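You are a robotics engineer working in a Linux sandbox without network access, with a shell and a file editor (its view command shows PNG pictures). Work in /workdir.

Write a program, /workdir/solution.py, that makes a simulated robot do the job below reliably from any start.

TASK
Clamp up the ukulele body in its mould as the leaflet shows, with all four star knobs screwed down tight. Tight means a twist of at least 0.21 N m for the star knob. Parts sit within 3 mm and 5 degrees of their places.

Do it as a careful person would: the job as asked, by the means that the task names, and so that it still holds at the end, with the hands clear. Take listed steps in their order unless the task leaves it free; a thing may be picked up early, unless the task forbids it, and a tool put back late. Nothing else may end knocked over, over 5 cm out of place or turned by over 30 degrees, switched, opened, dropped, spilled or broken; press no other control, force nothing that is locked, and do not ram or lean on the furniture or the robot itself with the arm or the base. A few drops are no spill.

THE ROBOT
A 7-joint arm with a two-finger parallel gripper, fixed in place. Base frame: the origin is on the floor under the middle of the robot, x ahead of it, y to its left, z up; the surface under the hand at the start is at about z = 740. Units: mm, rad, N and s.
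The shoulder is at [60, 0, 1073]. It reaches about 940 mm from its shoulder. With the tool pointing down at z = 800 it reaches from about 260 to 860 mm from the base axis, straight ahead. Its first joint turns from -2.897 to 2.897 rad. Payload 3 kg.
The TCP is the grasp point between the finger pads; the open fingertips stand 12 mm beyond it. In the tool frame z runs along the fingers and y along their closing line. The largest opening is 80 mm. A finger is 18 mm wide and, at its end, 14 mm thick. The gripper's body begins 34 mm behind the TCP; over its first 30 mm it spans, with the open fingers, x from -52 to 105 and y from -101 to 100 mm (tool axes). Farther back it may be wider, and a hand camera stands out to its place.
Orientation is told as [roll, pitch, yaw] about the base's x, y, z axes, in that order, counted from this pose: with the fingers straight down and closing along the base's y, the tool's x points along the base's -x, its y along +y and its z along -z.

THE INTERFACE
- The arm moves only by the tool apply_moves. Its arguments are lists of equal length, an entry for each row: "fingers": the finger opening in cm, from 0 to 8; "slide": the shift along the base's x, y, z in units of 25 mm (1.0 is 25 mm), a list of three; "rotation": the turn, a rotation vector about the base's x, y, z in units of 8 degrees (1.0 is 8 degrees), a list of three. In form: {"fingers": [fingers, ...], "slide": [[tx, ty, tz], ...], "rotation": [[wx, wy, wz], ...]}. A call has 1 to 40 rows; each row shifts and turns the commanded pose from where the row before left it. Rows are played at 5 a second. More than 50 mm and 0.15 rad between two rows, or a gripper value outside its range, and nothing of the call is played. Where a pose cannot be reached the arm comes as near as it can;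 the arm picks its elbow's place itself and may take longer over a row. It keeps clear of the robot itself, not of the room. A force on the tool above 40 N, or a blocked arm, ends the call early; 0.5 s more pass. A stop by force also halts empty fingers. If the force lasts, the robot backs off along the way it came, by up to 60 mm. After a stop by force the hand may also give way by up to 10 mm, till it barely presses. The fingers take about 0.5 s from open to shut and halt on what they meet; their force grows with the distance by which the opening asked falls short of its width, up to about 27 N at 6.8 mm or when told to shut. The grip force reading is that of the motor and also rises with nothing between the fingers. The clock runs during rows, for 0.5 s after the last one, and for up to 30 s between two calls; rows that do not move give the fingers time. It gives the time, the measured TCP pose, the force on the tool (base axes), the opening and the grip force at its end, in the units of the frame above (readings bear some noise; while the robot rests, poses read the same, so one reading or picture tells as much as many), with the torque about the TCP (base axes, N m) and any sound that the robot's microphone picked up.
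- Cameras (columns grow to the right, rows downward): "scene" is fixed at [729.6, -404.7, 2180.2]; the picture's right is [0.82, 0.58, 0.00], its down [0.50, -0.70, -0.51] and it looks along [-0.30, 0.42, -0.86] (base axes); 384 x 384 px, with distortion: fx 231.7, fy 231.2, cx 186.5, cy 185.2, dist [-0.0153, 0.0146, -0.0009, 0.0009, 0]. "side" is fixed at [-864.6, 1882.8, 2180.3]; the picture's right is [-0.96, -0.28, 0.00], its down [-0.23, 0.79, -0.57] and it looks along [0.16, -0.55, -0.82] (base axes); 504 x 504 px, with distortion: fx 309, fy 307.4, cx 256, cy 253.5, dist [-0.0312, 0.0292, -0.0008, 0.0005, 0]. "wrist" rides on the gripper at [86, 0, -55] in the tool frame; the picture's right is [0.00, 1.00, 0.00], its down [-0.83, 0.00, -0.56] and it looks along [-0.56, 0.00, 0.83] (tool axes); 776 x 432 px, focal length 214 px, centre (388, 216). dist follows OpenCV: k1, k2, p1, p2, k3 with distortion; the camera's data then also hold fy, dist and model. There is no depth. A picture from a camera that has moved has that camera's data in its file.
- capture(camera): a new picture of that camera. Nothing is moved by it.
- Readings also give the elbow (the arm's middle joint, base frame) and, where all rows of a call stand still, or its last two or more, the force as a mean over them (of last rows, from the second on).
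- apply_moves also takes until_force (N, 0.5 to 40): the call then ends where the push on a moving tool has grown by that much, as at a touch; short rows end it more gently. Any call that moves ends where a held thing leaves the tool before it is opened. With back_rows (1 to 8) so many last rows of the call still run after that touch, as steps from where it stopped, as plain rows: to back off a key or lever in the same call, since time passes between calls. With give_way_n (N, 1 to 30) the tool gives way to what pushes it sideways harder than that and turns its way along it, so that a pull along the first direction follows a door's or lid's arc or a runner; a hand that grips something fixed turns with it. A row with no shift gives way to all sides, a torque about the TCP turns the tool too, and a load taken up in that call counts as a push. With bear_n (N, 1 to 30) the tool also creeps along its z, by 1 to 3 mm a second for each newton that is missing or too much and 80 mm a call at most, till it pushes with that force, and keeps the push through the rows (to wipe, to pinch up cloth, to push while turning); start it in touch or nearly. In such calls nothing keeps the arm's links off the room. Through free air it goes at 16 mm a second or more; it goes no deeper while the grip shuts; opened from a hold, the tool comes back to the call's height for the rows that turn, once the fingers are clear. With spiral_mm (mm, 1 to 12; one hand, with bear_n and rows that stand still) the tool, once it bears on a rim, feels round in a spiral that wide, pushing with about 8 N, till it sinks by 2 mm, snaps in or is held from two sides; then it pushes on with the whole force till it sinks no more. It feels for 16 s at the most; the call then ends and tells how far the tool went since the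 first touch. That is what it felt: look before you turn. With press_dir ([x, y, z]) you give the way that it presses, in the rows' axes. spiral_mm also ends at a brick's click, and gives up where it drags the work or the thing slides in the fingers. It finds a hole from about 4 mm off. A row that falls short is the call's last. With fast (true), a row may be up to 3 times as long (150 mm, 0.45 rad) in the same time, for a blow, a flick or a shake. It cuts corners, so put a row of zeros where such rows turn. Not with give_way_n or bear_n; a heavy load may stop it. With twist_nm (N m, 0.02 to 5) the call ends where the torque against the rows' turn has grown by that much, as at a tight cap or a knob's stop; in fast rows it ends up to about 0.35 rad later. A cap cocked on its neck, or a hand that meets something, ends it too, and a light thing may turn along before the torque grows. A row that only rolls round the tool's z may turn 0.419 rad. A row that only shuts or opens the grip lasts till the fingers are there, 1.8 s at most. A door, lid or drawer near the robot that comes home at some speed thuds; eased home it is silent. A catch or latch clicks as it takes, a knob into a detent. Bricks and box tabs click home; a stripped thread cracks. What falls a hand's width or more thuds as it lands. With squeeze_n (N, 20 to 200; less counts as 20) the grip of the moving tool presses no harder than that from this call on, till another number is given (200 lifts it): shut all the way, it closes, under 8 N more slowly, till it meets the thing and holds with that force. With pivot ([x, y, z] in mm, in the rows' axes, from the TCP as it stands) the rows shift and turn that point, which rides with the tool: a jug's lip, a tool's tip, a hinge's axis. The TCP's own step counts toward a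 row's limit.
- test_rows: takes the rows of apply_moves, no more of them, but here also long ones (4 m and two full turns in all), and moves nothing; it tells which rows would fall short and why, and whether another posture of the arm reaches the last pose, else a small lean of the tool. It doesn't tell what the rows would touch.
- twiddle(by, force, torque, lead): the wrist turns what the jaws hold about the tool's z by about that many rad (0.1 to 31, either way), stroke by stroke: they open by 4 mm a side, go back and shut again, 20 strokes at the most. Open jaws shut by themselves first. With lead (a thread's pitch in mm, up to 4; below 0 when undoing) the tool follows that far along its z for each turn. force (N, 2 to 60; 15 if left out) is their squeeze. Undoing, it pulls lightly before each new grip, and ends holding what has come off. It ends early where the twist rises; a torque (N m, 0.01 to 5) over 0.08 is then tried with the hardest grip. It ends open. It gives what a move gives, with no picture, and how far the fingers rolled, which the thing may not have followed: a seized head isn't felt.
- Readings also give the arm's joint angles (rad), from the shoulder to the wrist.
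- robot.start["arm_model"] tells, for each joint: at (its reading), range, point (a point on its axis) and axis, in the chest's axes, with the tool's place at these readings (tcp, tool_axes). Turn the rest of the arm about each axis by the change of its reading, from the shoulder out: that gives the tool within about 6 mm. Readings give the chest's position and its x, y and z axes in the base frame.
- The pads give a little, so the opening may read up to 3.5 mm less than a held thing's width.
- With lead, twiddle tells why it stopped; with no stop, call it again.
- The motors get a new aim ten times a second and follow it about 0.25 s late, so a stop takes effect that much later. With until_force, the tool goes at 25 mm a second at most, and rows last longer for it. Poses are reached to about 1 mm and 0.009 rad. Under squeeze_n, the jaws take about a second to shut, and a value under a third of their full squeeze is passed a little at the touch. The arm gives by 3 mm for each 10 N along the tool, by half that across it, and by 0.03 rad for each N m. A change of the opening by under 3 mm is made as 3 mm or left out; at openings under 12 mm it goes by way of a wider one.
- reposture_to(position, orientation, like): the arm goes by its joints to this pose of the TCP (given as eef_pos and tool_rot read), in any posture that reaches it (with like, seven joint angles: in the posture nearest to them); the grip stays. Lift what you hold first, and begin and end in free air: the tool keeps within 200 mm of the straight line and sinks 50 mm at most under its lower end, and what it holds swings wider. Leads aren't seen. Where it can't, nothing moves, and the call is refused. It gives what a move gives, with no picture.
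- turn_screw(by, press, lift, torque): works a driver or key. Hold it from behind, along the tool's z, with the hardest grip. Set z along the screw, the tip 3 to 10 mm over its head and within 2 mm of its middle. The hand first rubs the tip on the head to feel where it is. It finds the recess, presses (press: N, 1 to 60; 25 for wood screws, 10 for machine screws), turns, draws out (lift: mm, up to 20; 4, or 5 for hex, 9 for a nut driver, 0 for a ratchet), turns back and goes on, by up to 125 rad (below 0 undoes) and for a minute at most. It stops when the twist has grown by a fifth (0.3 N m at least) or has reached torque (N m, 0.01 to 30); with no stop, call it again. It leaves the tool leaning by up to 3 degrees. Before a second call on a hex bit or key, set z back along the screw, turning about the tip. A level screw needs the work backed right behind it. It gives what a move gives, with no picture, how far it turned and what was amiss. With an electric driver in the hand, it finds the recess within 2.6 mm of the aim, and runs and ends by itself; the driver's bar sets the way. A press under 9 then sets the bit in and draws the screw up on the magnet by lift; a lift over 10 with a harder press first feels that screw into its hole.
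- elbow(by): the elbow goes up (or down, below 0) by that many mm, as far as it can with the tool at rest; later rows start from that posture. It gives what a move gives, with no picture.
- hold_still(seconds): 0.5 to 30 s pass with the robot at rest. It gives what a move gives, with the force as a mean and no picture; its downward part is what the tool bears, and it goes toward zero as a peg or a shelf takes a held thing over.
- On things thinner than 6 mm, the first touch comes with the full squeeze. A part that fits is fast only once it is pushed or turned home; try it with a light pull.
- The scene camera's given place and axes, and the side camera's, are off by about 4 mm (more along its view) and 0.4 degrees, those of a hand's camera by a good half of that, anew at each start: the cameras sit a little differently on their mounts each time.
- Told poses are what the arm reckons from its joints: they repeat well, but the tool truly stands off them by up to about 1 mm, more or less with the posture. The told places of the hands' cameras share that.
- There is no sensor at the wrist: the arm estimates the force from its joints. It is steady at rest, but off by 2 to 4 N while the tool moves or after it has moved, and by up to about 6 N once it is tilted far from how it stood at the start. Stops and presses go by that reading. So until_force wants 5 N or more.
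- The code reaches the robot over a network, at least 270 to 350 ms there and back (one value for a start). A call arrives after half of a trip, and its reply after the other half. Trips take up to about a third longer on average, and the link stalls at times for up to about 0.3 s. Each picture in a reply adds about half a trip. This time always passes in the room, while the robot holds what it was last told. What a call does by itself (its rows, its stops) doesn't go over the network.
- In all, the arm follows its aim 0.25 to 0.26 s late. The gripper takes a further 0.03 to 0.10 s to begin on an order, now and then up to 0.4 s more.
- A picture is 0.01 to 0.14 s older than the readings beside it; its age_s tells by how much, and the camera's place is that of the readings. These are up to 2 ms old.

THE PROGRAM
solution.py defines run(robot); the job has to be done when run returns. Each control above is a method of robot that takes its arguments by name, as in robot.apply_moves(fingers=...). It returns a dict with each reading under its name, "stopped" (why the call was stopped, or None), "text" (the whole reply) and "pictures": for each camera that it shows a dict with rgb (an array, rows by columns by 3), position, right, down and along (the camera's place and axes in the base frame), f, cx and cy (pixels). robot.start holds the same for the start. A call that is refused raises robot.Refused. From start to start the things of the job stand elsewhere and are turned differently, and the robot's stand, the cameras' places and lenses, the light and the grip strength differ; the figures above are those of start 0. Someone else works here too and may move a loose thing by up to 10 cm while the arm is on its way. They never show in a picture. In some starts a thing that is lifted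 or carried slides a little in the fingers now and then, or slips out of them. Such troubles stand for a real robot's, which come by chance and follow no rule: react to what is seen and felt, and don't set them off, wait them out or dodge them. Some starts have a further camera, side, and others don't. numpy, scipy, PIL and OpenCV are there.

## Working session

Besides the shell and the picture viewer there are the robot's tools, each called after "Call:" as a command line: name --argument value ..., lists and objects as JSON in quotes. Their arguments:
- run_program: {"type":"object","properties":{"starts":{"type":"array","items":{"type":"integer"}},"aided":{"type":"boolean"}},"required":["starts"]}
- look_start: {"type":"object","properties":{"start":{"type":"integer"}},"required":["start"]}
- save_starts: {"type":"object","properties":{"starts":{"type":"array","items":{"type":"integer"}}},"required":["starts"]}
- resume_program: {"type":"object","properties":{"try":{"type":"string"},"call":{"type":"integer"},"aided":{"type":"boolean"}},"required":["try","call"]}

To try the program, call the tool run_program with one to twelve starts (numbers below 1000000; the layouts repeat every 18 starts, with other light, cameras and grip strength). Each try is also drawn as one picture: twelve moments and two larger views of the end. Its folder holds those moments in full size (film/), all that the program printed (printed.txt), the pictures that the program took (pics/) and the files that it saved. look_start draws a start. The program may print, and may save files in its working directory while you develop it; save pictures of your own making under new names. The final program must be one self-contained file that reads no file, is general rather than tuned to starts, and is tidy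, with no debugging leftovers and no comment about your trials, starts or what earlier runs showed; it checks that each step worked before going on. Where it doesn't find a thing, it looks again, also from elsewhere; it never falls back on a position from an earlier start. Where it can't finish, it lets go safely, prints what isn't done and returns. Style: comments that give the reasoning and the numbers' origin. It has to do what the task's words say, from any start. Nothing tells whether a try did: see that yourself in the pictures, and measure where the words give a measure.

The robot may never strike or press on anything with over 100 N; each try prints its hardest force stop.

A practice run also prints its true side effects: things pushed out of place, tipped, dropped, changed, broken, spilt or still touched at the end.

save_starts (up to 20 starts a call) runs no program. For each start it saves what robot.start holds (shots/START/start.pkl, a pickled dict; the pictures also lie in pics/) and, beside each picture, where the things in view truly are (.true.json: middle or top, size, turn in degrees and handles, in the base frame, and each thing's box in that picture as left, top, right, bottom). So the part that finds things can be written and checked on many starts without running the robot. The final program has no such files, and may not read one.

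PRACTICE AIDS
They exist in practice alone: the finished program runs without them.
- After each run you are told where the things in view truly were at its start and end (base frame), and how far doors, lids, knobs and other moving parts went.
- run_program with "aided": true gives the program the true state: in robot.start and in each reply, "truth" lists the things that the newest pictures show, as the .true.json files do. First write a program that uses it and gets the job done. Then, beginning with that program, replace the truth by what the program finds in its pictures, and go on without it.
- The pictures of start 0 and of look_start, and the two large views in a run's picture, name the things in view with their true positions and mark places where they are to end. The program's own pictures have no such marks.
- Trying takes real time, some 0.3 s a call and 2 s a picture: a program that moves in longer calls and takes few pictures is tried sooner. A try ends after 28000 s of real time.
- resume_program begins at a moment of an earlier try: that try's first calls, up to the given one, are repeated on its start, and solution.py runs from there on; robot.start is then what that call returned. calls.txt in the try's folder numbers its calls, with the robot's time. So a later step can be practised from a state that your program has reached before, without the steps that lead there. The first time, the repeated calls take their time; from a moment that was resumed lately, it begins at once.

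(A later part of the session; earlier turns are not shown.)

View /workdir/v/a.png

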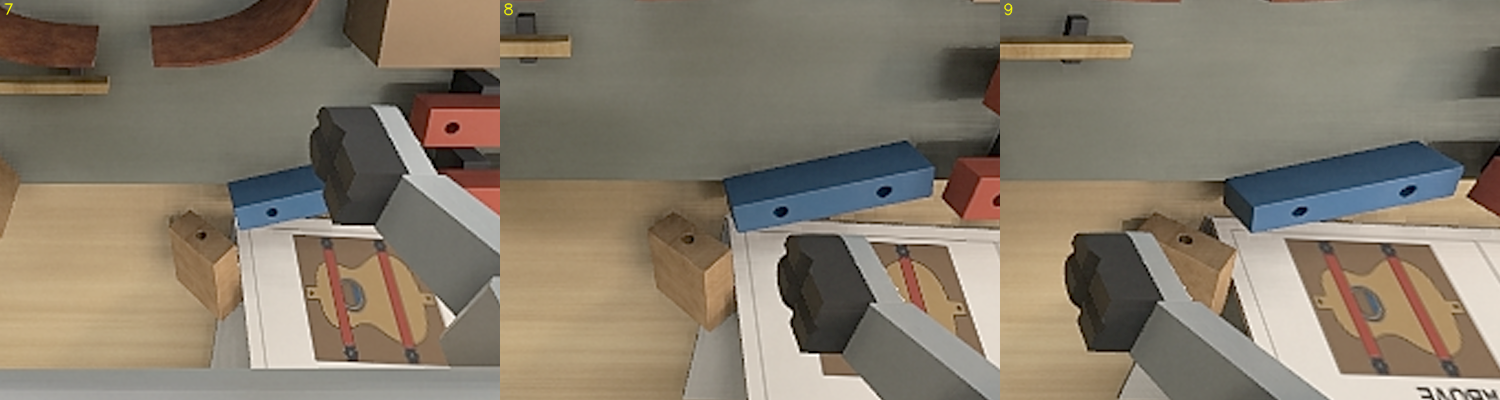

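```bash
cd /workdir; ls dev; wc -l dev/[a-w]_*.py; cat dev/build.sh; cat dev/a_head.py dev/b_shape.py
```

```text
a_head.py
alltruth.pkl
b_shape.py
base0.py
build.sh
c_parts.py
c_zkit.py
d_vision.py
e_arm.py
f_find.py
f_plan.py
fix0.pkl
g_cell.py
h_job.py
leaflets.pkl
lib.py
m1.py
m2.py
m3.py
m4.py
m5.py
m6.py
mkstate.py
mlib.py
mould.pkl
surveys.pkl
t1.py
t10.py
t11.py
t12.py
t13.py
t14.py
t15.py
t16.py
t17.py
t18.py
t19.py
t2.py
t20.py
t21.py
t22.py
t23.py
t24.py
t25.py
t3.py
t4.py
t5.py
t6.py
t7.py
t8.py
t9.py
tri.py
truth0.py
v1.py
vis.py
x1.py
x2.py
x3.py
x4.py
x5.py
x6.py
xs.py
   89 dev/a_head.py
  133 dev/b_shape.py
  100 dev/c_parts.py
  162 dev/c_zkit.py
  251 dev/d_vision.py
  278 dev/e_arm.py
   89 dev/f_find.py
   86 dev/f_plan.py
  182 dev/g_cell.py
  342 dev/h_job.py
 1712 total
#!/bin/bash
cd /workdir; cat dev/[a-w]_*.py "$@" > solution.py; python3 -m py_compile solution.py
import functools
import itertools

import cv2
import numpy as np
from scipy.interpolate import CubicSpline
from scipy.spatial.distance import cdist
from scipy.spatial.transform import Rotation

# ----------------------------------------------------------------------------
# Poses: 4 x 4 matrices, mm and rad
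# ----------------------------------------------------------------------------
X, Y, Z = np.eye(3)
DOWN = np.diag([-1.0, 1.0, -1.0])       # the tool's axes when tool_rot reads zero
CORNERS = np.array(list(itertools.product((False, True), repeat=3)))
deg = np.radians


def unit(v):
    v = np.asarray(v, float)
    return v / np.maximum(np.linalg.norm(v, axis=-1, keepdims=True), 1e-12)


def rot(vector):
    return Rotation.from_rotvec(vector).as_matrix()


def rotvec(matrix):
    return Rotation.from_matrix(matrix).as_rotvec()


def squared(axes):
    """The rotation nearest to three rounded axes."""
    u, _, vt = np.linalg.svd(axes)
    return u @ vt


def pose(p=(0, 0, 0), R=None):
    T = np.eye(4)
    T[:3, 3] = p
    if R is not None:
        T[:3, :3] = R
    return T


def flat(x, y, z, yaw=0.0):
    return pose((x, y, z), rot(Z * yaw))


def inv(T):
    return pose(-T[:3, :3].T @ T[:3, 3], T[:3, :3].T)


def carry(T, points):
    return np.asarray(points, float) @ T[:3, :3].T + T[:3, 3]


def shifted(T, by):
    return pose(T[:3, 3] + by, T[:3, :3])


def raised(T, by):
    return shifted(T, Z * by)


def nudged(T, step):
    """T after a shift step[:3] and a turn step[3:] about its own origin."""
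    return pose(T[:3, 3] + step[:3], rot(step[3:]) @ T[:3, :3])


def gap(A, B):
    """The step that takes pose A to pose B."""
    return np.r_[B[:3, 3] - A[:3, 3], rotvec(B[:3, :3] @ A[:3, :3].T)]


def apart(A, B):
    """Distance and angle between two poses."""
    step = gap(A, B)
    return np.linalg.norm(step[:3]), np.linalg.norm(step[3:])


def yaw_of(T):
    return np.arctan2(T[1, 0], T[0, 0])


def wrap(angle):
    return (angle + np.pi) % (2 * np.pi) - np.pi


# ----------------------------------------------------------------------------
# Shapes: every thing is a stack of prisms
# ----------------------------------------------------------------------------
def circle(x, y, diameter, n=16):
    a = np.arange(n) * 2 * np.pi / n
    return np.c_[x + diameter / 2 * np.cos(a), y + diameter / 2 * np.sin(a)]


def rectangle(x0, x1, y0, y1):
    return np.array([[x0, y0], [x1, y0], [x1, y1], [x0, y1]], float)


def anticlockwise(ring):
    ring = np.asarray(ring, float)
    nxt = np.roll(ring, -1, 0)
    return ring if np.sum(ring[:, 0] * nxt[:, 1] - ring[:, 1] * nxt[:, 0]) > 0 else ring[::-1]


class Prism:
    """An outline with holes, drawn up from z0 to z1. `lines` names the edges worth
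    looking for in a picture: t(op), b(ottom), u(pright)."""

    def __init__(self, outline, z0, z1, holes=(), lines="tbu"):
        rings = [anticlockwise(outline)] + [anticlockwise(h)[::-1] for h in holes]
        self.z0, self.z1, self.lines = z0, z1, lines
        self.a = np.vstack(rings)
        self.d = np.vstack([np.roll(r, -1, 0) - r for r in rings])
        self.length = np.linalg.norm(self.d, axis=1)
        self.normal = unit(self.d[:, ::-1] * [1, -1])
        first = np.cumsum([0] + [len(r) for r in rings])
        self.before = np.concatenate([np.roll(np.arange(len(r)), 1) + k for r, k in zip(rings, first)])
        self.sharp = np.sum(self.normal * self.normal[self.before], 1) < np.cos(deg(50))
        self.low, self.high = np.r_[self.a.min(0), z0], np.r_[self.a.max(0), z1]
        self.middle = (self.low + self.high) / 2

    def along_outline(self, spacing):
        ends = np.cumsum(self.length)
        count = max(4, int(ends[-1] / spacing))
        s = (np.arange(count) + 0.5) * ends[-1] / count
        k = np.searchsorted(ends, s)
        return self.a[k] + self.d[k] * (1 - (ends[k] - s) / self.length[k])[:, None], k

    def edges(self, eye, spacing):
        """Points on the edges that face the eye, their directions, the way out of the
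        body at each, and whether it lies on the contour (only one of its faces shows)."""
        facing = np.sum((eye[:2] - self.a) * self.normal, 1) > 0
        xy, k = self.along_outline(spacing)
        rows = [np.zeros((0, 10))]
        for letter, z, up in (("t", self.z1, 1), ("b", self.z0, -1)):
            if letter in self.lines:
                cap = (eye[2] - z) * up > 0
                one = np.ones(len(k))
                row = np.c_[xy, z * one, unit(self.d[k]), 0 * one, self.normal[k], up * one, facing[k] != cap]
                rows.append(row[facing[k] | cap])
        if "u" in self.lines:
            contour = facing != facing[self.before]
            count = max(2, int((self.z1 - self.z0) / spacing))
            z = self.z0 + (np.arange(count) + 0.5) / count * (self.z1 - self.z0)
            for i in np.flatnonzero(contour | (facing & self.sharp)):
                out = unit(self.normal[i] + self.normal[self.before[i]])
                row = np.tile(np.r_[self.a[i], 0, Z, out, 0, contour[i]], (count, 1))
                row[:, 2] = z
                rows.append(row)
        return np.vstack(rows)

    def covers(self, xy):
        """Which points lie within the outline (even-odd rule)."""
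        dy = xy[:, None, 1] - self.a[:, 1]
        across = (dy < 0) != (dy < self.d[:, 1])
        slope = self.d[:, 0] / np.where(self.d[:, 1] == 0, 1, self.d[:, 1])
        return np.sum(across & (xy[:, None, 0] < self.a[:, 0] + dy * slope), 1) % 2 == 1

    def hides(self, points, eye):
        """Which points the prism hides from the eye."""
        ray = eye - points
        ray[np.abs(ray) < 1e-9] = 1e-9
        t0, t1 = (self.low - points) / ray, (self.high - points) / ray
        enter, leave = np.minimum(t0, t1).max(1), np.maximum(t0, t1).min(1)
        hidden = np.zeros(len(points), bool)
        near = np.flatnonzero((leave > np.maximum(enter, 0)) & (enter < 1))
        if len(near):
            p, r = points[near], ray[near]
            wx, wy = self.a[:, 0] - p[:, :1], self.a[:, 1] - p[:, 1:2]
            det = r[:, :1] * self.d[:, 1] - r[:, 1:2] * self.d[:, 0] + 1e-12
            t = (wx * self.d[:, 1] - wy * self.d[:, 0]) / det
            s = (wx * r[:, 1:2] - wy * r[:, :1]) / det
            z = p[:, 2:] + t * r[:, 2:]
            wall = (t > 0) & (t < 1) & (s >= 0) & (s <= 1) & (z > self.z0) & (z < self.z1)
            middle = (np.maximum(enter[near], 0) + np.minimum(leave[near], 1)) / 2
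            hidden[near] = wall.any(1) | self.covers((p + r * middle[:, None])[:, :2])
        return hidden

    def skin(self):
        """Points all over the prism, closer together than a fingertip is wide."""
        xy = np.vstack([self.along_outline(4.0)[0], self.a[self.sharp]])
        heights = np.linspace(self.z0, self.z1, int((self.z1 - self.z0) / 10) + 2)
        grid = np.mgrid[self.low[0]:self.high[0]:7, self.low[1]:self.high[1]:7].reshape(2, -1).T
        layers = [(xy, z) for z in heights] + [(grid[self.covers(grid)], z) for z in (self.z0, self.z1)]
        return np.vstack([np.c_[xy, np.full(len(xy), z)] for xy, z in layers])


def box(x0, x1, y0, y1, z0, z1, **more):
    return Prism(rectangle(x0, x1, y0, y1), z0, z1, **more)


def brick(dx, dy, dz, **more):
    return box(-dx / 2, dx / 2, -dy / 2, dy / 2, -dz / 2, dz / 2, **more)


def hidden_by(bodies, points, eye):
    """Which points any of the (prisms, pose) pairs hides from the eye."""
    hidden = np.zeros(len(points), bool)
    for prisms, T in bodies:
        back = inv(T)
        local, local_eye = carry(back, points), carry(back, eye)
        for prism in prisms:
            hidden |= prism.hides(local, local_eye)
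    return hidden


class Thing:
    """A shape and the pose at which it was last seen or left (None where that isn't known).
    `screen` is the shape with which it hides other things."""

    def __init__(self, name, shape, T=None, screen=None):
        self.name, self.shape, self.T, self.screen = name, shape, T, screen or shape
        self.skin = np.vstack([prism.skin() for prism in shape])
        self.low, self.high = self.skin.min(0), self.skin.max(0)

    def bottom(self, T):
        return carry(T, self.skin)[:, 2].min()
```

```bash
cd /workdir; cat dev/c_parts.py dev/c_zkit.py
```

```text
# ----------------------------------------------------------------------------
# The kit, as measured from pictures. The mould's frame has its origin under the
# mould's middle at floor level, y towards TAIL and x towards the clamp bars.
# A part's own origin is its middle; sides and soundboard share the cavity's x, y.
# ----------------------------------------------------------------------------
BENCH, BOARD, FLOOR, RIM = 740.0, 752.7, 762.4, 798.2      # tops of bench, workboard, cavity floor, mould
PIN_TOP, RIM_PIN_TOP, STUD_TOP = 776.4, 823.0, 846.0
THREAD, PITCH = 5.7, 1.0      # a knob slips down its M6 stud to this height above its seat
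SIDE_TOP = FLOOR + 50
BAR_TOP = SIDE_TOP + 2.5 + 16
BOARD_X, BOARD_Y = (-138.0, 232.0), 460.0
STUDS = [(x, y) for y in (56.0, -74.0) for x in (103.0, -103.0)]
NECK_PIN, TAIL_PIN, WAIST_PINS, RIM_PINS = -100.1, 104.1, -26.4, 134.0
# Half of the cavity's outline, from neck to tail.
CAVITY_POINTS = [(0, -117.2), (19.9, -116.4), (39.6, -111.5), (52.9, -102.9), (60.3, -89.9), (62.2, -77),
                 (60.3, -61.2), (54.4, -44.3), (51.1, -25), (54.7, -8.3), (64.7, 8), (76.3, 26.8), (83.2, 44.6),
                 (84.7, 60), (81.9, 78), (72.3, 95.4), (57.3, 107.3), (39.8, 113.6), (20, 116.6), (0, 117.2)]
POCKETS = [(50.6, -80.0), (43.2, -8.0), (73.3, 55.0)]      # inner end (x) and middle (y) of each


def body_outline(outwards=0.0, n=48):
    """The cavity's outline moved outwards; points 0 to n are its +x half."""
    half = np.array(CAVITY_POINTS, float)
    loop = np.vstack([half, half[-2::-1] * [-1, 1]])
    t = np.r_[0, np.cumsum(np.linalg.norm(np.diff(loop, axis=0), axis=1))]
    spline, s = CubicSpline(t, loop, bc_type="periodic"), np.linspace(0, t[-1], 2 * n, endpoint=False)
    return spline(s) + outwards * unit(spline(s, 1))[:, ::-1] * [1, -1]


def mould_shape():
    cavity = body_outline()
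    shape = [Prism(rectangle(-118, 118, -152, 152), BOARD, RIM, holes=[cavity], lines="t"),
             Prism(cavity, BOARD, FLOOR, lines="")]
    shape += [Prism(circle(x, y, 6, 8), RIM, STUD_TOP, lines="u") for x, y in STUDS]
    shape += [Prism(circle(0, y, 6, 8), RIM, RIM_PIN_TOP, lines="") for y in (-RIM_PINS, RIM_PINS)]
    pins = [(0, NECK_PIN), (0, TAIL_PIN), (25, WAIST_PINS), (-25, WAIST_PINS)]
    return shape + [Prism(circle(x, y, 4, 8), FLOOR, PIN_TOP, lines="") for x, y in pins]


def side_shape(hand):
    """A bent side for the +x (hand 1) or -x (hand -1) half: 2.4 thick, 0.5 inside the cavity."""
    outer, inner = body_outline(-0.5)[:49], body_outline(-2.9)[:49]
    outer[[0, -1], 0] = inner[[0, -1], 0] = 0.5
    shape = [Prism(np.vstack([outer, inner[::-1]]) * [hand, 1], -25, 25)]
    for x, y in POCKETS:
        for y0, y1, top in ((y - 7.5, y - 4, 23.9), (y + 4, y + 7.5, 23.9), (y - 4, y + 4, 14.4)):
            wall = np.interp([y0, y1], inner[:, 1], inner[:, 0]) + 0.5
            outline = np.array([[x, y0], [wall[0], y0], [wall[1], y1], [x, y1]])
            shape.append(Prism(outline * [hand, 1], 8.2, top, lines="t" if top > 20 else ""))
    return shape


def soundboard_shape():
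    half = body_outline(1.2)[:49]
    half = half[half[:, 0] > 15]
    half = np.vstack([[12, -145], [12, -118.1], half, [12, 118.1], [12, 145]])
    holes = [circle(0, -44, 44, 28), circle(0, RIM_PINS, 6.6, 12), circle(0, -RIM_PINS, 6.6, 12)]
    return [Prism(np.vstack([half, half[::-1] * [-1, 1]]), -1.25, 1.25, holes=holes, lines="t")]


MOULD = mould_shape()
WORKBOARD = [box(*BOARD_X, -BOARD_Y, BOARD_Y, BENCH, BOARD, lines="t")]
SOUNDBOARD = soundboard_shape()
BAR = [brick(234, 24, 16, holes=[circle(-103, 0, 7.8, 12), circle(103, 0, 7.8, 12)])]
WASHER = [Prism(circle(0, 0, 22, 24), -1.5, 1.5, holes=[circle(0, 0, 6.6, 12)], lines="t")]

NECK_BLOCK = [brick(43.6, 21.7, 49, holes=[circle(0, 0, 6.6, 12)])]
TAIL_BLOCK = [brick(35.8, 14, 49, holes=[circle(0, 0, 6.4, 12)])]
SPREADER = [brick(95.6, 18.6, 24, holes=[circle(x, 0, 7, 12) for x in (-25, 25)])]
LOBES = 13.6 + 1.6 * np.cos(np.arange(36) * np.pi / 3)      # six lobes, one of them on the x axis
KNOB = [Prism(circle(0, 0, 2, 36) * LOBES[:, None], -2, 9.5, holes=[circle(0, 0, 6.2, 12)]),
        Prism(circle(0, 0, 15.2), -9.5, -2, holes=[circle(0, 0, 6.2, 12)], lines="bu")]

# The hand, in the tool's frame. Its shadow is drawn a little large, to mask it in pictures.
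HAND_SHADOW_FRAME = pose(R=np.c_[Y, Z, X])


def hand_shadow(opening):
    finger = np.array([[-1, 13], [15.5, 13], [16, -6], [30, -26], [32, -60], [4, -60], [4, -28], [8, -22],
                       [6, -10], [-1, -10]]) + [opening / 2, 0]
    return [Prism(finger, -10.5, 10.5), Prism(finger * [-1, 1], -10.5, 10.5), box(-104, 104, -100, -34, -22, 22)]


# The workboard has fixed rests for bars, braces, soundboard and washers. Those of the soundboard
# are drawn 1.5 low, because a fingertip has to come right down to one of them.
BAR_HOMES = [flat(x, 0, 786.7, np.pi / 2) for x in (157, 209)]
WASHER_HOMES = [flat(-58 + 70 * k, 382, 764.2) for k in range(4)]
RESTS = ([box(x - 17, x + 17, y - 8, y + 8, BOARD, 778.7, lines="t") for x in (157, 209) for y in (-70, 70)]
         + [box(x - 4, x + 4, -440, -416, BOARD, 760.8, lines="t") for x in (-81, 15, 112.5, 181.5)]
         + [box(135, 159, y - 4, y + 4, BOARD, 760.8, lines="t") for y in (-375, -315)]
         + [box(x - 5, x + 5, 233, 303, BOARD, 765.1, lines="t") for x in (-38, 62)]
         + [Prism(circle(*T[:2, 3], 10), BOARD, 762.7, lines="t") for T in WASHER_HOMES])

# The leaflet is an A3 card that leans back at 62 degrees on a prop. It is a prism on its side:
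# LEAFLET_FRAME takes it to a level frame under the middle of its foot, x towards its back.
LEAFLET = [Prism([[0, 2.5], [1, 2], [140, 264], [139, 264.5]], -210, 210),
           Prism([[2, 2], [190, 0], [140, 262]], -209, 209, lines="")]
LEAFLET_FRAME = pose(R=np.c_[X, Z, -Y])


# ----------------------------------------------------------------------------
# The parts: where each waits, where it belongs and how it is held
# ----------------------------------------------------------------------------
class Grip:
    """The tool's pose in a part's frame, the width between the pads, and how much it is disliked."""

    def __init__(self, at, closing, width, approach=-Z, cost=0.0):
        y = unit(closing)
        self.T, self.width, self.cost = pose(at, np.c_[np.cross(y, approach), y, approach]), width, cost
        # Room for a millimetre or two of error on each side; under 12 mm the jaws take a detour.
        self.before, self.after = max(13, width + 8), max(13, width + 5)


def from_above(at, closing, width, cost=0.0, leans=(0,)):
    """Grips from above with the camera on either side, leaning about the closing line."""
    return [Grip(at, side * np.array(closing, float), width, rot(unit(closing) * deg(lean)) @ -Z, cost + abs(lean) / 10)
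            for side in (1, -1) for lean in leans]


def all_round(middle, size, axis):
    """Grips on two opposite faces of a box, from every direction and on any patch of them."""
    closing, u, v = np.roll(np.eye(3), -axis, 0)
    half = np.array(size) / 2

    def face(across):
        return np.array([a * u + b * v for a in across(half @ u) for b in across(half @ v)])

    samples, grips = face(lambda h: np.linspace(-h, h, int(h) + 3)), []
    patches = face(lambda h: (0, -5, 5) if h < 3 else np.linspace(-h, h, 3 if h < 8 else 5))
    for angle, patch in itertools.product(deg([a + b for a in range(0, 360, 90) for b in (0, 18, 36, 45, 54, 72)]), patches):
        approach = rot(closing * angle) @ u
        # A pad is 18 mm square with its middle 3 mm beyond the TCP. It needs a span to hold a part
        # against turning, and the part has to stay short of the palm, which is 34 mm behind the TCP.
        local = (samples - patch) @ np.c_[np.cross(closing, approach), approach]
        under = local[np.abs(local).max(1) < 8]
        span = np.linalg.norm(np.ptp(under, axis=0)) if len(under) else 0
        if span > 6 and np.all((local[:, 1] > -33) | (np.abs(local[:, 0]) > 60)):
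            cost = 12 / span + np.linalg.norm(patch) / 40
            grips += [Grip(middle + patch - 3 * approach, side * closing, size[axis], approach, cost) for side in (1, -1)]
    return grips


def turns(count, over=False):
    """The turns about z, and the flips, that leave a part looking the same."""
    return np.array([pose(R=rot(Z * 2 * np.pi * k / count) @ flip)
                     for k in range(count) for flip in ([np.eye(3), rot(X * np.pi)] if over else [np.eye(3)])])


class Part(Thing):
    """`home` (its rest on the workboard, if it has one) and `seat` are in the mould's frame. `depth` is
    how far it slides from meeting its pins or pocket to its seat, `over` the height at which it is clear
    of all. `grips` serve to seat it. `ups` are its directions that may point up when it lies loose, and
    `faces` the box and the closing axes by which it can be turned over."""

    def __init__(self, name, shape, home, seat, twins, grips, depth, over, ups=(Z,), faces=()):
        super().__init__(name, shape)
        self.home, self.seat, self.twins, self.grips = home, seat, twins, grips
        self.depth, self.over, self.ups, self.faces = depth, over, ups, faces
        self.radius = np.linalg.norm(self.high - self.low) / 2
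        self.middle = (self.low + self.high) / 2
        self.held = None      # its pose in the tool's frame while it is in the hand
        self.last_seen = None
        self.done = False

    def holds(self):
        """The grips that serve to move it about on the bench."""
        return self.grips + [grip for face in self.faces for grip in all_round(*face)]

    def centre(self, T=None):
        return carry(self.T if T is None else T, self.middle)

    def stances(self, ups, step):
        """The part resting on the origin, with each of these directions up and turned by steps of about `step`."""
        count, kept = 12 * int(np.ceil(np.pi / 6 / step)), np.zeros((0, 3, 3))
        for up, k in itertools.product(ups, range(count)):
            R = rot(Z * 2 * np.pi * k / count) @ Rotation.align_vectors([Z], [up])[0].as_matrix()
            # The trace tells the angle between two rotations: twins of a kept one are left out.
            if np.einsum("kij,tij->kt", kept, R @ self.twins[:, :3, :3]).max(initial=0) < 1 + 2 * np.cos(3 / count):
                kept = np.vstack([kept, R[None]])
        return [pose(-R @ self.middle * [1, 1, 0] - Z * self.bottom(pose(R=R)), R) for R in kept]


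LEANS = (0, -12, 12, -24, 24)


def side(hand):
    # Held by its wall between two pockets, near its centre of mass. 14 mm of it stand out of the mould.
    wall = body_outline(-1.7)[:49]
    grips = []
    for y, cost in ((20, 0), (32, 1), (-50, 3)):
        k = np.argmin(np.abs(wall[:, 1] - y))
        along = wall[k + 1] - wall[k - 1]
        grips += from_above((hand * wall[k, 0], wall[k, 1], 26.5), (hand * along[1], -along[0], 0), 2.4, cost)
    home = flat(0, -285, BOARD + 25, -np.pi / 2) @ flat(15 * hand, -1.1, 0)
    return Part("bent side", side_shape(hand), home, flat(0, 0, FLOOR + 25), turns(1), grips, RIM - FLOOR, 55)


def block(name, shape, y):
    # The fingers sit off the middle, away from the wall, and high, to keep the hand's body above the studs.
    size = 2 * shape[0].high
    grips = [g for off in (-4.5, 4.5) for g in from_above((0, off, 26.5), X, size[0], 0, LEANS)]
    return Part(name, shape, None, flat(0, y, FLOOR + 24.5), turns(2, True), grips, PIN_TOP - FLOOR, 62,
                (Z, Y, X), [(0 * Z, size, axis) for axis in range(3)])


def spreader():
    return Part("waist spreader", SPREADER, None, flat(0, WAIST_PINS, FLOOR + 12), turns(2, True),
                from_above((0, 0, 12), Y, 18.6, 0, LEANS), PIN_TOP - FLOOR, 62,
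                (Z, Y, X), [(0 * Z, 2 * SPREADER[0].high, axis) for axis in (1, 2)])


def brace(name, length, home, y):
    # The fingertips stay just above the rests. At the medium brace's middle the neck block is in their way.
    grips = [g for off in (0, -34, 34) for g in from_above((off, 0, 8.5), Y, 7, abs(off) / 20, LEANS)]
    return Part(name, [brick(length, 7, 10)], home, flat(0, y, SIDE_TOP - 5.6), turns(2, True), grips, 9.5, 20,
                (Z, Y, X), [(0 * Z, (length, 7, 10), axis) for axis in (1, 2)])


def soundboard():
    # One finger goes into the sound hole and the other to the waist, where the two edges are nearest.
    # Each flat pad bridges a hollow edge and so stands off it a little. A rest runs under the hole's
    # edge, so the fingertips end level with the underside; higher still if it lies on the bare bench.
    grips = []
    for hand, (z, cost) in itertools.product((1, -1), ((10.5, 0), (11.7, 3))):
        closing = unit([hand * 52.7, 11.5, 0])
        grips += from_above(np.array([0, -44, z]) + 37.4 * closing, closing, 34.6, cost)
    return Part("soundboard", SOUNDBOARD, flat(32, 268, 767.9, np.pi / 2), flat(0, 0, SIDE_TOP + 1.25), turns(1),
                grips, RIM_PIN_TOP - SIDE_TOP, 18)


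def bar(home, y):
    grips = from_above((0, 0, 7.5), Y, 24, 0, (0,))
    return Part("clamp bar", BAR, home, flat(0, y, BAR_TOP - 8), turns(2, True), grips, STUD_TOP - BAR_TOP + 16, 40,
                (Z, Y, X), [(0 * Z, 2 * BAR[0].high, axis) for axis in (1, 2)])


def washer(home, x, y):
    # The second grip is for a washer that has fallen flat on the bench.
    grips = from_above((0, 0, 9), Y, 22) + from_above((0, 0, 11.4), Y, 22, 2)
    return Part("washer", WASHER, home, flat(x, y, BAR_TOP + 1.5), turns(12), grips, STUD_TOP - BAR_TOP, 24)


def knob(x, y):
    # Best held on two lobes a side. Beside the workboard's edge it may have to be held askew, or high up.
    grips = [g for spin, width, cost in ((90, 26.8, 0), (0, 30.4, 0.7), (15, 29.5, 1), (-15, 29.5, 1))
             for z, more in ((8, 0), (12.5, 0.7), (16.5, 2)) for g in from_above(z * Z, rot(Z * deg(spin)) @ X, width, cost + more)]
    # It may lie on its top, on two lobes, or slant on two lobes and the boss. It is turned over by two lobes' tips.
    return Part("star knob", KNOB, None, flat(x, y, BAR_TOP + 3 + 9.5), turns(6), grips,
                STUD_TOP - BAR_TOP - 3, 22, (Z, Y, -Z, unit([0, 0.8, 0.6])), [(3.75 * Z, (30.4, 2, 11.5), 0)])


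def kit():
    """All parts, in the leaflet's order."""
    return ([side(1), side(-1), block("neck block", NECK_BLOCK, NECK_PIN), block("tail block", TAIL_BLOCK, TAIL_PIN),
             spreader(), brace("long brace", 160.5, flat(-33, -428, 765.8), 55),
             brace("short brace", 100, flat(147, -345, 765.8, np.pi / 2), -8),
             brace("medium brace", 115, flat(147, -428, 765.8), -80), soundboard(),
             bar(BAR_HOMES[0], 56), bar(BAR_HOMES[1], -74)]
            + [washer(home, *stud) for home, stud in zip(WASHER_HOMES, STUDS)] + [knob(*stud) for stud in STUDS])
```

```bash
cd /workdir; cat dev/d_vision.py dev/f_find.py
```

```text
# ----------------------------------------------------------------------------
# Seeing: shapes are fitted to the edges in the hand camera's pictures
# ----------------------------------------------------------------------------
def lookup(image, pixels):
    """The image's values at any array of pixels; zero outside it."""
    listed = np.reshape(pixels, (-1, 2))
    # remap takes maps of limited size, so the points are folded into rows.
    folded = np.zeros((len(listed) // 1024 + 1, 1024, 2), np.float32)
    folded.reshape(-1, 2)[:len(listed)] = listed
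    values = cv2.remap(np.ascontiguousarray(image), folded, None, cv2.INTER_LINEAR)
    return values.reshape((-1,) + image.shape[2:])[:len(listed)].reshape(np.shape(pixels)[:-1] + image.shape[2:])


class Mount:
    """The camera's pose on the tool. It starts as told and is then calibrated."""

    def __init__(self, picture, tool):
        self.T = inv(tool) @ pose(picture["position"], squared(np.c_[picture["right"], picture["down"], picture["along"]]))


class View:
    """A picture of the hand's camera, placed by the tool's reading: the camera's own told place
    is off by a further millimetre or two in the room's frame."""

    def __init__(self, picture, tool, opening, mount):
        self.rgb = np.asarray(picture["rgb"])
        image = self.rgb.astype(np.float32)
        # Brightness and grain differ between cameras: scale to one mean, smooth lightly.
        self.image = cv2.GaussianBlur(image * (110.0 / image.mean()), (0, 0), 0.6)
        self.f, self.centre = picture["f"], np.array([picture["cx"], picture["cy"]])
        self.tool, self.opening, self.mount = tool, opening, mount

    @property
    def camera(self):
        return self.tool @ self.mount.T

    @property
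    def eye(self):
        return self.camera[:3, 3]

    def project(self, points):
        c = carry(inv(self.camera), points)
        return self.centre + self.f * c[..., :2] / np.maximum(c[..., 2:], 1.0)

    def rays(self, pixels):
        xy = (np.asarray(pixels, float) - self.centre) / self.f
        return unit(np.concatenate([xy, np.ones_like(xy[..., :1])], -1)) @ self.camera[:3, :3].T

    def inside(self, pixels, margin=4):
        size = np.array(self.rgb.shape[1::-1])
        return np.all((pixels > margin) & (pixels < size - 1 - margin), -1)

    def hand(self):
        return [(hand_shadow(self.opening), self.tool @ HAND_SHADOW_FRAME)]

    def clear_of(self, bodies):
        """A mask of the pixels that show none of these bodies."""
        rows, columns = self.rgb.shape[:2]
        pixels = np.stack(np.meshgrid(np.arange(2, columns, 4), np.arange(2, rows, 4)), -1)
        hidden = hidden_by(bodies, self.eye + 1000 * self.rays(pixels.reshape(-1, 2)), self.eye)
        mask = (~hidden).reshape(pixels.shape[:2]).astype(np.uint8)
        return cv2.erode(cv2.resize(mask, (columns, rows), interpolation=cv2.INTER_NEAREST),
                         np.ones((7, 7)), borderValue=0)

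    def clear_of_hand(self):
        return self.clear_of(self.hand())


class Edges:
    """The visible edge points of a body in a view, with their normals in the picture."""

    def __init__(self, view, prisms, T, others=(), spacing=3.0, in_frame=True):
        eye = carry(inv(T), view.eye)
        parts = [prism.edges(eye, spacing) for prism in prisms]
        rows = np.vstack(parts)
        owner = np.repeat(np.arange(len(parts)), [len(p) for p in parts])
        if in_frame:      # else the picture's border and the hand are left to the caller
            keep = view.inside(view.project(carry(T, rows[:, :3])))
            rows, owner = rows[keep], owner[keep]
        # Sight is tested from just outside the edge, so that its own faces don't hide it.
        probe = rows[:, :3] + 0.15 * rows[:, 6:9] + 0.5 * unit(eye - rows[:, :3])
        bodies = [(prisms, T)] + list(others) + (view.hand() if in_frame else [])
        keep = ~hidden_by(bodies, carry(T, probe), view.eye)
        rows, owner = rows[keep], owner[keep]
        points = carry(T, rows[:, :3])
        pixels = view.project(points)
        along = view.project(points + rows[:, 3:6] @ T[:3, :3].T) - pixels
        # An edge seen end on has no direction in the picture.
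        keep = np.linalg.norm(along, axis=1) > 0.25 * view.f / np.linalg.norm(points - view.eye, axis=1)
        self.view, self.owner, self.rows = view, owner[keep], rows[keep]
        self.local, self.contour = rows[keep, :3], rows[keep, 9] > 0
        self.pixels, self.along = pixels[keep], unit(along[keep])
        normal = self.along[:, ::-1] * [1, -1]
        out = view.project(points[keep] + 0.3 * rows[keep, 6:9] @ T[:3, :3].T) - self.pixels
        self.normal = normal * np.where(np.sum(normal * out, 1) < 0, -1, 1)[:, None]

    def search(self, reach):
        """Finds the colour step nearest to each point, within `reach` pixels of it."""
        s = np.arange(-reach - 1, reach + 1.01, 0.5)
        line = self.pixels[:, None] + s[:, None] * self.normal[:, None]
        profile = sum(lookup(self.view.image, line + k * self.along[:, None]) for k in (-1.5, 0, 1.5)) / 3
        step = np.linalg.norm(profile[:, 2:] - profile[:, :-2], axis=2)
        left, mid, right = step[:, :-2], step[:, 1:-1], step[:, 2:]
        s = s[2:-2]
        # Beyond some 25 grey levels a stronger step is no likelier to be the right one.
        score = np.tanh(mid / 25) * np.exp(-0.5 * (s / (0.7 * reach)) ** 2) * (mid >= left) * (mid > right)
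        k = score.argmax(1)
        i = np.arange(len(k))
        bend = np.minimum(left[i, k] - 2 * mid[i, k] + right[i, k], -1e-6)
        self.offset = s[k] + np.clip(0.25 * (left[i, k] - right[i, k]) / bend, -0.5, 0.5)
        self.strength = np.clip((mid[i, k] - 3) / 12, 0, 1) * (score[i, k] > 0)
        self.found = self.pixels + self.offset[:, None] * self.normal
        return self

    def misfit(self, T):
        """Pixels from each point, with the body at T, to its step; and how that changes
        per mm that the point moves in the room."""
        camera = self.view.camera
        points = carry(T, self.local)
        c = carry(inv(camera), points)
        xy = c[:, :2] / c[:, 2:]
        error = np.sum((self.found - self.view.centre - self.view.f * xy) * self.normal, 1)
        slope = np.c_[self.normal, -np.sum(self.normal * xy, 1)] * self.view.f / c[:, 2:]
        return error, slope @ camera[:3, :3].T, points

    def weights(self, error, reach):
        return self.strength * np.clip(1 - (error / (0.6 + 0.8 * reach)) ** 2, 0, 1) ** 2

    def agreeing(self):
        return (np.abs(self.offset) < 1.0) & (self.strength > 0.15)


def fit(views, prisms, T, spread, others=(), reaches=(5, 3, 2, 1.5), spacing=2.5, axes=np.eye(3)):
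    """Moves a body from T till its edges lie on the pictures' colour steps. `spread` is how far
    it may stray: three shifts along the columns of `axes` and three turns about its middle.
    Returns the pose and the share of its visible edges that the pictures bear out."""
    middle = pose(prisms[0].middle)
    first, basis = T @ middle, np.kron(np.eye(2), axes)
    stiffness = basis @ np.diag(1 / np.maximum(spread, 1e-5) ** 2) @ basis.T
    for reach in reaches:
        seen = [Edges(view, prisms, T, others, spacing).search(reach) for view in views]
        for _ in range(2):
            centred = T @ middle
            H, g = stiffness.copy(), stiffness @ gap(centred, first)
            for edges in seen:
                error, slope, points = edges.misfit(T)
                J = np.c_[slope, np.cross(points - centred[:3, 3], slope)]
                weight = edges.weights(error, reach)
                H += J.T @ (J * weight[:, None])
                g += J.T @ (weight * error)
            T = nudged(centred, np.linalg.solve(H, g)) @ inv(middle)
    return T, borne_out(views, prisms, T, others, spacing)


def borne_out(views, prisms, T, others=(), spacing=2.5):
    agreeing, total = 0, 5      # a handful of points proves nothing
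    for view in views:
        edges = Edges(view, prisms, T, others, spacing).search(2)
        weight = np.where(edges.contour, 1.0, 0.5)
        agreeing, total = agreeing + weight @ edges.agreeing(), total + weight.sum()
    return agreeing / total


def calibrate(views, prisms, T, reaches=(10, 7, 5, 3, 2, 1.5, 1.5)):
    """Fits the camera's mount together with the place of a level body of known height. The views
    must be turned against each other, or a shift of the one can't be told from one of the other."""
    mount, T = views[0].mount, flat(T[0, 3], T[1, 3], 0, yaw_of(T))
    damping = 1 / np.r_[30, 30, 1e-5, 1e-5, 1e-5, 0.1, [5] * 3, [0.01] * 3] ** 2
    for reach in reaches:
        H, g = np.diag(damping), 0
        for view in views:
            edges = Edges(view, prisms, T, spacing=4.0).search(reach)
            error, slope, points = edges.misfit(T)
            R = view.camera[:3, :3]
            J = np.c_[slope, np.cross(points - T[:3, 3], slope), -slope @ R, -np.cross(points - view.eye, slope) @ R]
            weight = edges.weights(error, reach)
            H += J.T @ (J * weight[:, None])
            g += J.T @ (weight * error)
        step = np.linalg.solve(H, g)
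        T, mount.T = nudged(T, step[:6]), mount.T @ pose(step[6:9], rot(step[9:]))
    return T


class Grain:
    """How clearly and in which direction edges run in a view, with the angle doubled so that dark
    to light counts like light to dark. The edges of known bodies are rubbed out."""

    def __init__(self, view, known):
        gx, gy = (cv2.Sobel(view.image, -1, *d) / 4 for d in ((1, 0), (0, 1)))
        field = np.dstack([np.sum(gx * gx - gy * gy, 2), np.sum(2 * gx * gy, 2)])
        field /= np.linalg.norm(field, axis=2, keepdims=True) + 14 ** 2      # half strength at 14 grey levels
        self.view, self.shown = view, view.clear_of_hand.astype(np.float32)
        unexplained = view.clear_of_hand.copy()
        for k, (prisms, T) in enumerate(known):
            for pixel in Edges(view, prisms, T, known[:k] + known[k + 1:], 2.0).pixels:
                cv2.circle(unexplained, tuple(np.round(pixel).astype(int).tolist()), 2, 0, -1)
        self.field, self.blurs = field * unexplained[..., None], {}

    def blurred(self, sigma):
        sigma = 1.4 ** round(np.log(max(sigma, 0.7)) / np.log(1.4))
        if sigma not in self.blurs:
            field = cv2.GaussianBlur(self.field, (0, 0), sigma) * float(np.hypot(1, sigma / 1.5))
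            field /= np.maximum(np.linalg.norm(field, axis=2, keepdims=True), 1)
            self.blurs[sigma] = np.dstack([field, self.shown])
        return self.blurs[sigma]

    def match(self, prisms, T, shifts, cell):
        """For a body at T and each small shift of it: how well its edges follow the grain, summed,
        and how many of them are in sight."""
        view = self.view
        edges = Edges(view, prisms, T, spacing=1.5 * cell, in_frame=False)
        points = (carry(inv(view.camera) @ T, edges.local) + (shifts @ view.camera[:3, :3])[:, None]).astype(np.float32)
        pixels = points[..., :2] * (view.f / np.maximum(points[..., 2:], 1)) + view.centre.astype(np.float32)
        depth = np.linalg.norm(carry(T, prisms[0].middle) - view.eye)
        found = lookup(self.blurred(0.45 * cell * view.f / depth), pixels)
        nx, ny = edges.normal.T
        weight = np.where(edges.contour, 1.0, 0.5)      # inner edges show only in some lights
        return (found[..., 0] @ (weight * (nx * nx - ny * ny)) + found[..., 1] @ (weight * 2 * nx * ny),
                found[..., 2] @ weight, weight.sum())


def sweep(grains, prisms, stances, spots, cell, most):
    """Tries a body in each stance (its pose over a spot) on each spot. Returns the best poses,
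    none of them within three cells of a better one of the same slant."""
    found = []
    if not len(spots):
        return []
    _, tile = np.unique(np.floor((spots - spots.min(0))[:, :2] / (30 * cell)), axis=0, return_inverse=True)
    for k in range(tile.max() + 1):      # within a tile the same edges are in sight
        some = spots[tile.ravel() == k]
        centre = some.mean(0)
        near = [g for g in grains if g.view.inside(g.view.project(some + stances[0][:3, :3] @ prisms[0].middle
                                                                  + stances[0][:3, 3])).any()]
        for stance in stances if near else ():
            sums = [g.match(prisms, shifted(stance, centre), some - centre, cell) for g in near]
            total, shown = (sum(s[i] for s in sums) for i in (0, 1))
            score = total / (shown + 0.3 * max(s[2] for s in sums) + 1)
            for _ in range(2):
                best = score.argmax()
                found.append((score[best], shifted(stance, some[best])))
                score[np.linalg.norm(some - some[best], axis=1) < 6 * cell] = 0
    kept = []
    for score, T in sorted(found, key=lambda f: -f[0]):
        if all(np.linalg.norm(T[:3, 3] - K[:3, 3]) > 3 * cell or T[2, :3] @ K[2, :3] < 0.95 for K in kept):
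            kept.append(T)
            if len(kept) == most:
                break
    return kept


# ----------------------------------------------------------------------------
# Finding things whose place isn't known
# ----------------------------------------------------------------------------
def find_leaflet(views, mould, others):
    """Tries places behind the workboard for the one where the card's front is paler (bluer) just
    within its border than just outside it. Returns the fitted pose, or None."""
    up = unit([139, 0, 262])
    flank = np.linspace(10, 200, 8)[:, None] * up
    border = np.vstack([np.linspace(-200, 200, 16)[:, None] * Y, flank + 210 * Y, flank - 210 * Y]) + 2.5 * Z
    inwards = np.repeat([up, -Y, Y], [16, 8, 8], 0)
    spots = np.array([(x, y, BENCH) for x in range(190, 440, 6) for y in range(-220, 260, 8)])
    masks = [view.clear_of(view.hand() + others) for view in views]
    best, found = 0.25, None
    for yaw in deg(np.arange(-30, 31, 2)):
        total, count = 0, 0
        for view, mask in zip(views, masks):
            inner, outer = (view.project(carry(mould, spots[:, None] + (border + by * inwards) @ rot(Z * yaw).T))
                            for by in (5, -7))
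            seen = lookup(mask, inner) * lookup(mask, outer)
            step = lookup(view.image[..., 2], inner) - lookup(view.image[..., 2], outer)
            total, count = total + np.sum(np.tanh(step / 60) * seen, 1), count + seen.sum(1)
        score = total / (count + 15)
        if score.max() > best:
            best, found = score.max(), mould @ flat(*spots[score.argmax()], yaw) @ LEAFLET_FRAME
    if found is not None:
        return fit(views, LEAFLET, found, [10, 10, 0.3, 0, 0, 0.05], others, spacing=8)[0]


def find_mould(view):
    """The mould's likeliest pose in one picture, and how well the picture bears it out."""
    spots = np.mgrid[-100:900:12, -800:800:12, 0:1].reshape(3, -1).T.astype(float)
    stances = [flat(0, 0, 0, yaw) for yaw in deg(np.arange(0, 360, 6))]
    guesses = sweep([Grain(view, [])], MOULD[:1], stances, spots, 12, 12)
    # The two ends look alike from afar, so each guess is tried the other way round too.
    return max((fit([view], MOULD, T @ twin, [20, 20, 5, 0, 0, 0.1], reaches=(10, 8, 5, 3, 2), spacing=5)
                for T in guesses for twin in turns(2)), key=lambda found: found[1], default=(None, 0))


def all_ups(count=60):
    """Directions spread evenly over the sphere, some 26 degrees apart."""
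    z, angle = np.linspace(-1, 1, count), 2.4 * np.arange(count)
    return np.c_[np.sqrt(1 - z * z) * np.cos(angle), np.sqrt(1 - z * z) * np.sin(angle), z]


class Finder:
    """Looks for parts in a set of views, among the things that are known."""

    def __init__(self, views, known, space):
        self.views, self.space = views, space
        self.others = [(thing.screen, thing.T) for thing in known]
        self.grains = [Grain(view, [(thing.shape, thing.T) for thing in known]) for view in views]

    def spots(self, centres, radius, cell):
        """Places on the bench, a cell apart, within a radius of the centres."""
        xy = np.array(centres)[:, :2]
        (x0, y0), (x1, y1) = xy.min(0) - radius, xy.max(0) + radius + 1
        spots = np.mgrid[x0:x1:cell, y0:y1:cell, 0:1].reshape(3, -1).T
        spots = spots[cdist(spots[:, :2], xy).min(1) <= radius]
        return spots + self.space.level(spots)[:, None] * Z

    def places(self, part, centres, radius, most):
        """The likeliest places of a part, by a coarse sweep. Even a part that leans is met roughly."""
        cell = np.clip(part.radius / 8, 4, 6.5)
        spots = self.spots(centres, radius, cell)
        # Behind the leaflet its own pictures would be mistaken for parts.
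        in_sight = sum(~hidden_by(self.others, spots + 15 * Z, view.eye) for view in self.views)
        spots, places = spots[2 * in_sight >= len(self.views)], []
        for T in sweep(self.grains, part.shape, part.stances(part.ups, 1.7 * cell / part.radius), spots, cell, 8 * most):
            if all(np.linalg.norm(part.centre(T) - place) > 20 for place in places):
                places.append(part.centre(T))
        return places[:most]

    def poses(self, part, place, leaning):
        """(rating, pose) of a part near a place: lying flat, or leaning any way and perhaps on top of something."""
        cell = np.clip(part.radius / 20, 2.5, 5) * (1.4 if leaning else 1)
        spots, step = self.spots([place], 5 * cell, cell), 1.7 * cell / part.radius
        if leaning:
            spots, stances = np.vstack([spots, spots + cell * Z]), part.stances(all_ups(), max(step, deg(15)))
        else:
            stances = part.stances(part.ups, step)
        return [self.rate(part, T) for T in sweep(self.grains, part.shape, stances, spots, cell, 8 if leaning else 4)]

    def rate(self, part, T):
        """Fits a guess. What is sunk into the bench or stuck in another thing is an illusion."""
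        T, share = fit(self.views, part.shape, T, [4, 4, 4, 0.15, 0.15, 0.15], self.others,
                       (5, 3, 2, 1.5) if part.radius < 45 else (8, 5, 3, 2, 1.5), max(1.5, part.radius / 25))
        return share - 0.05 * max(0, self.space.sunk(part, T) - 2), T
```

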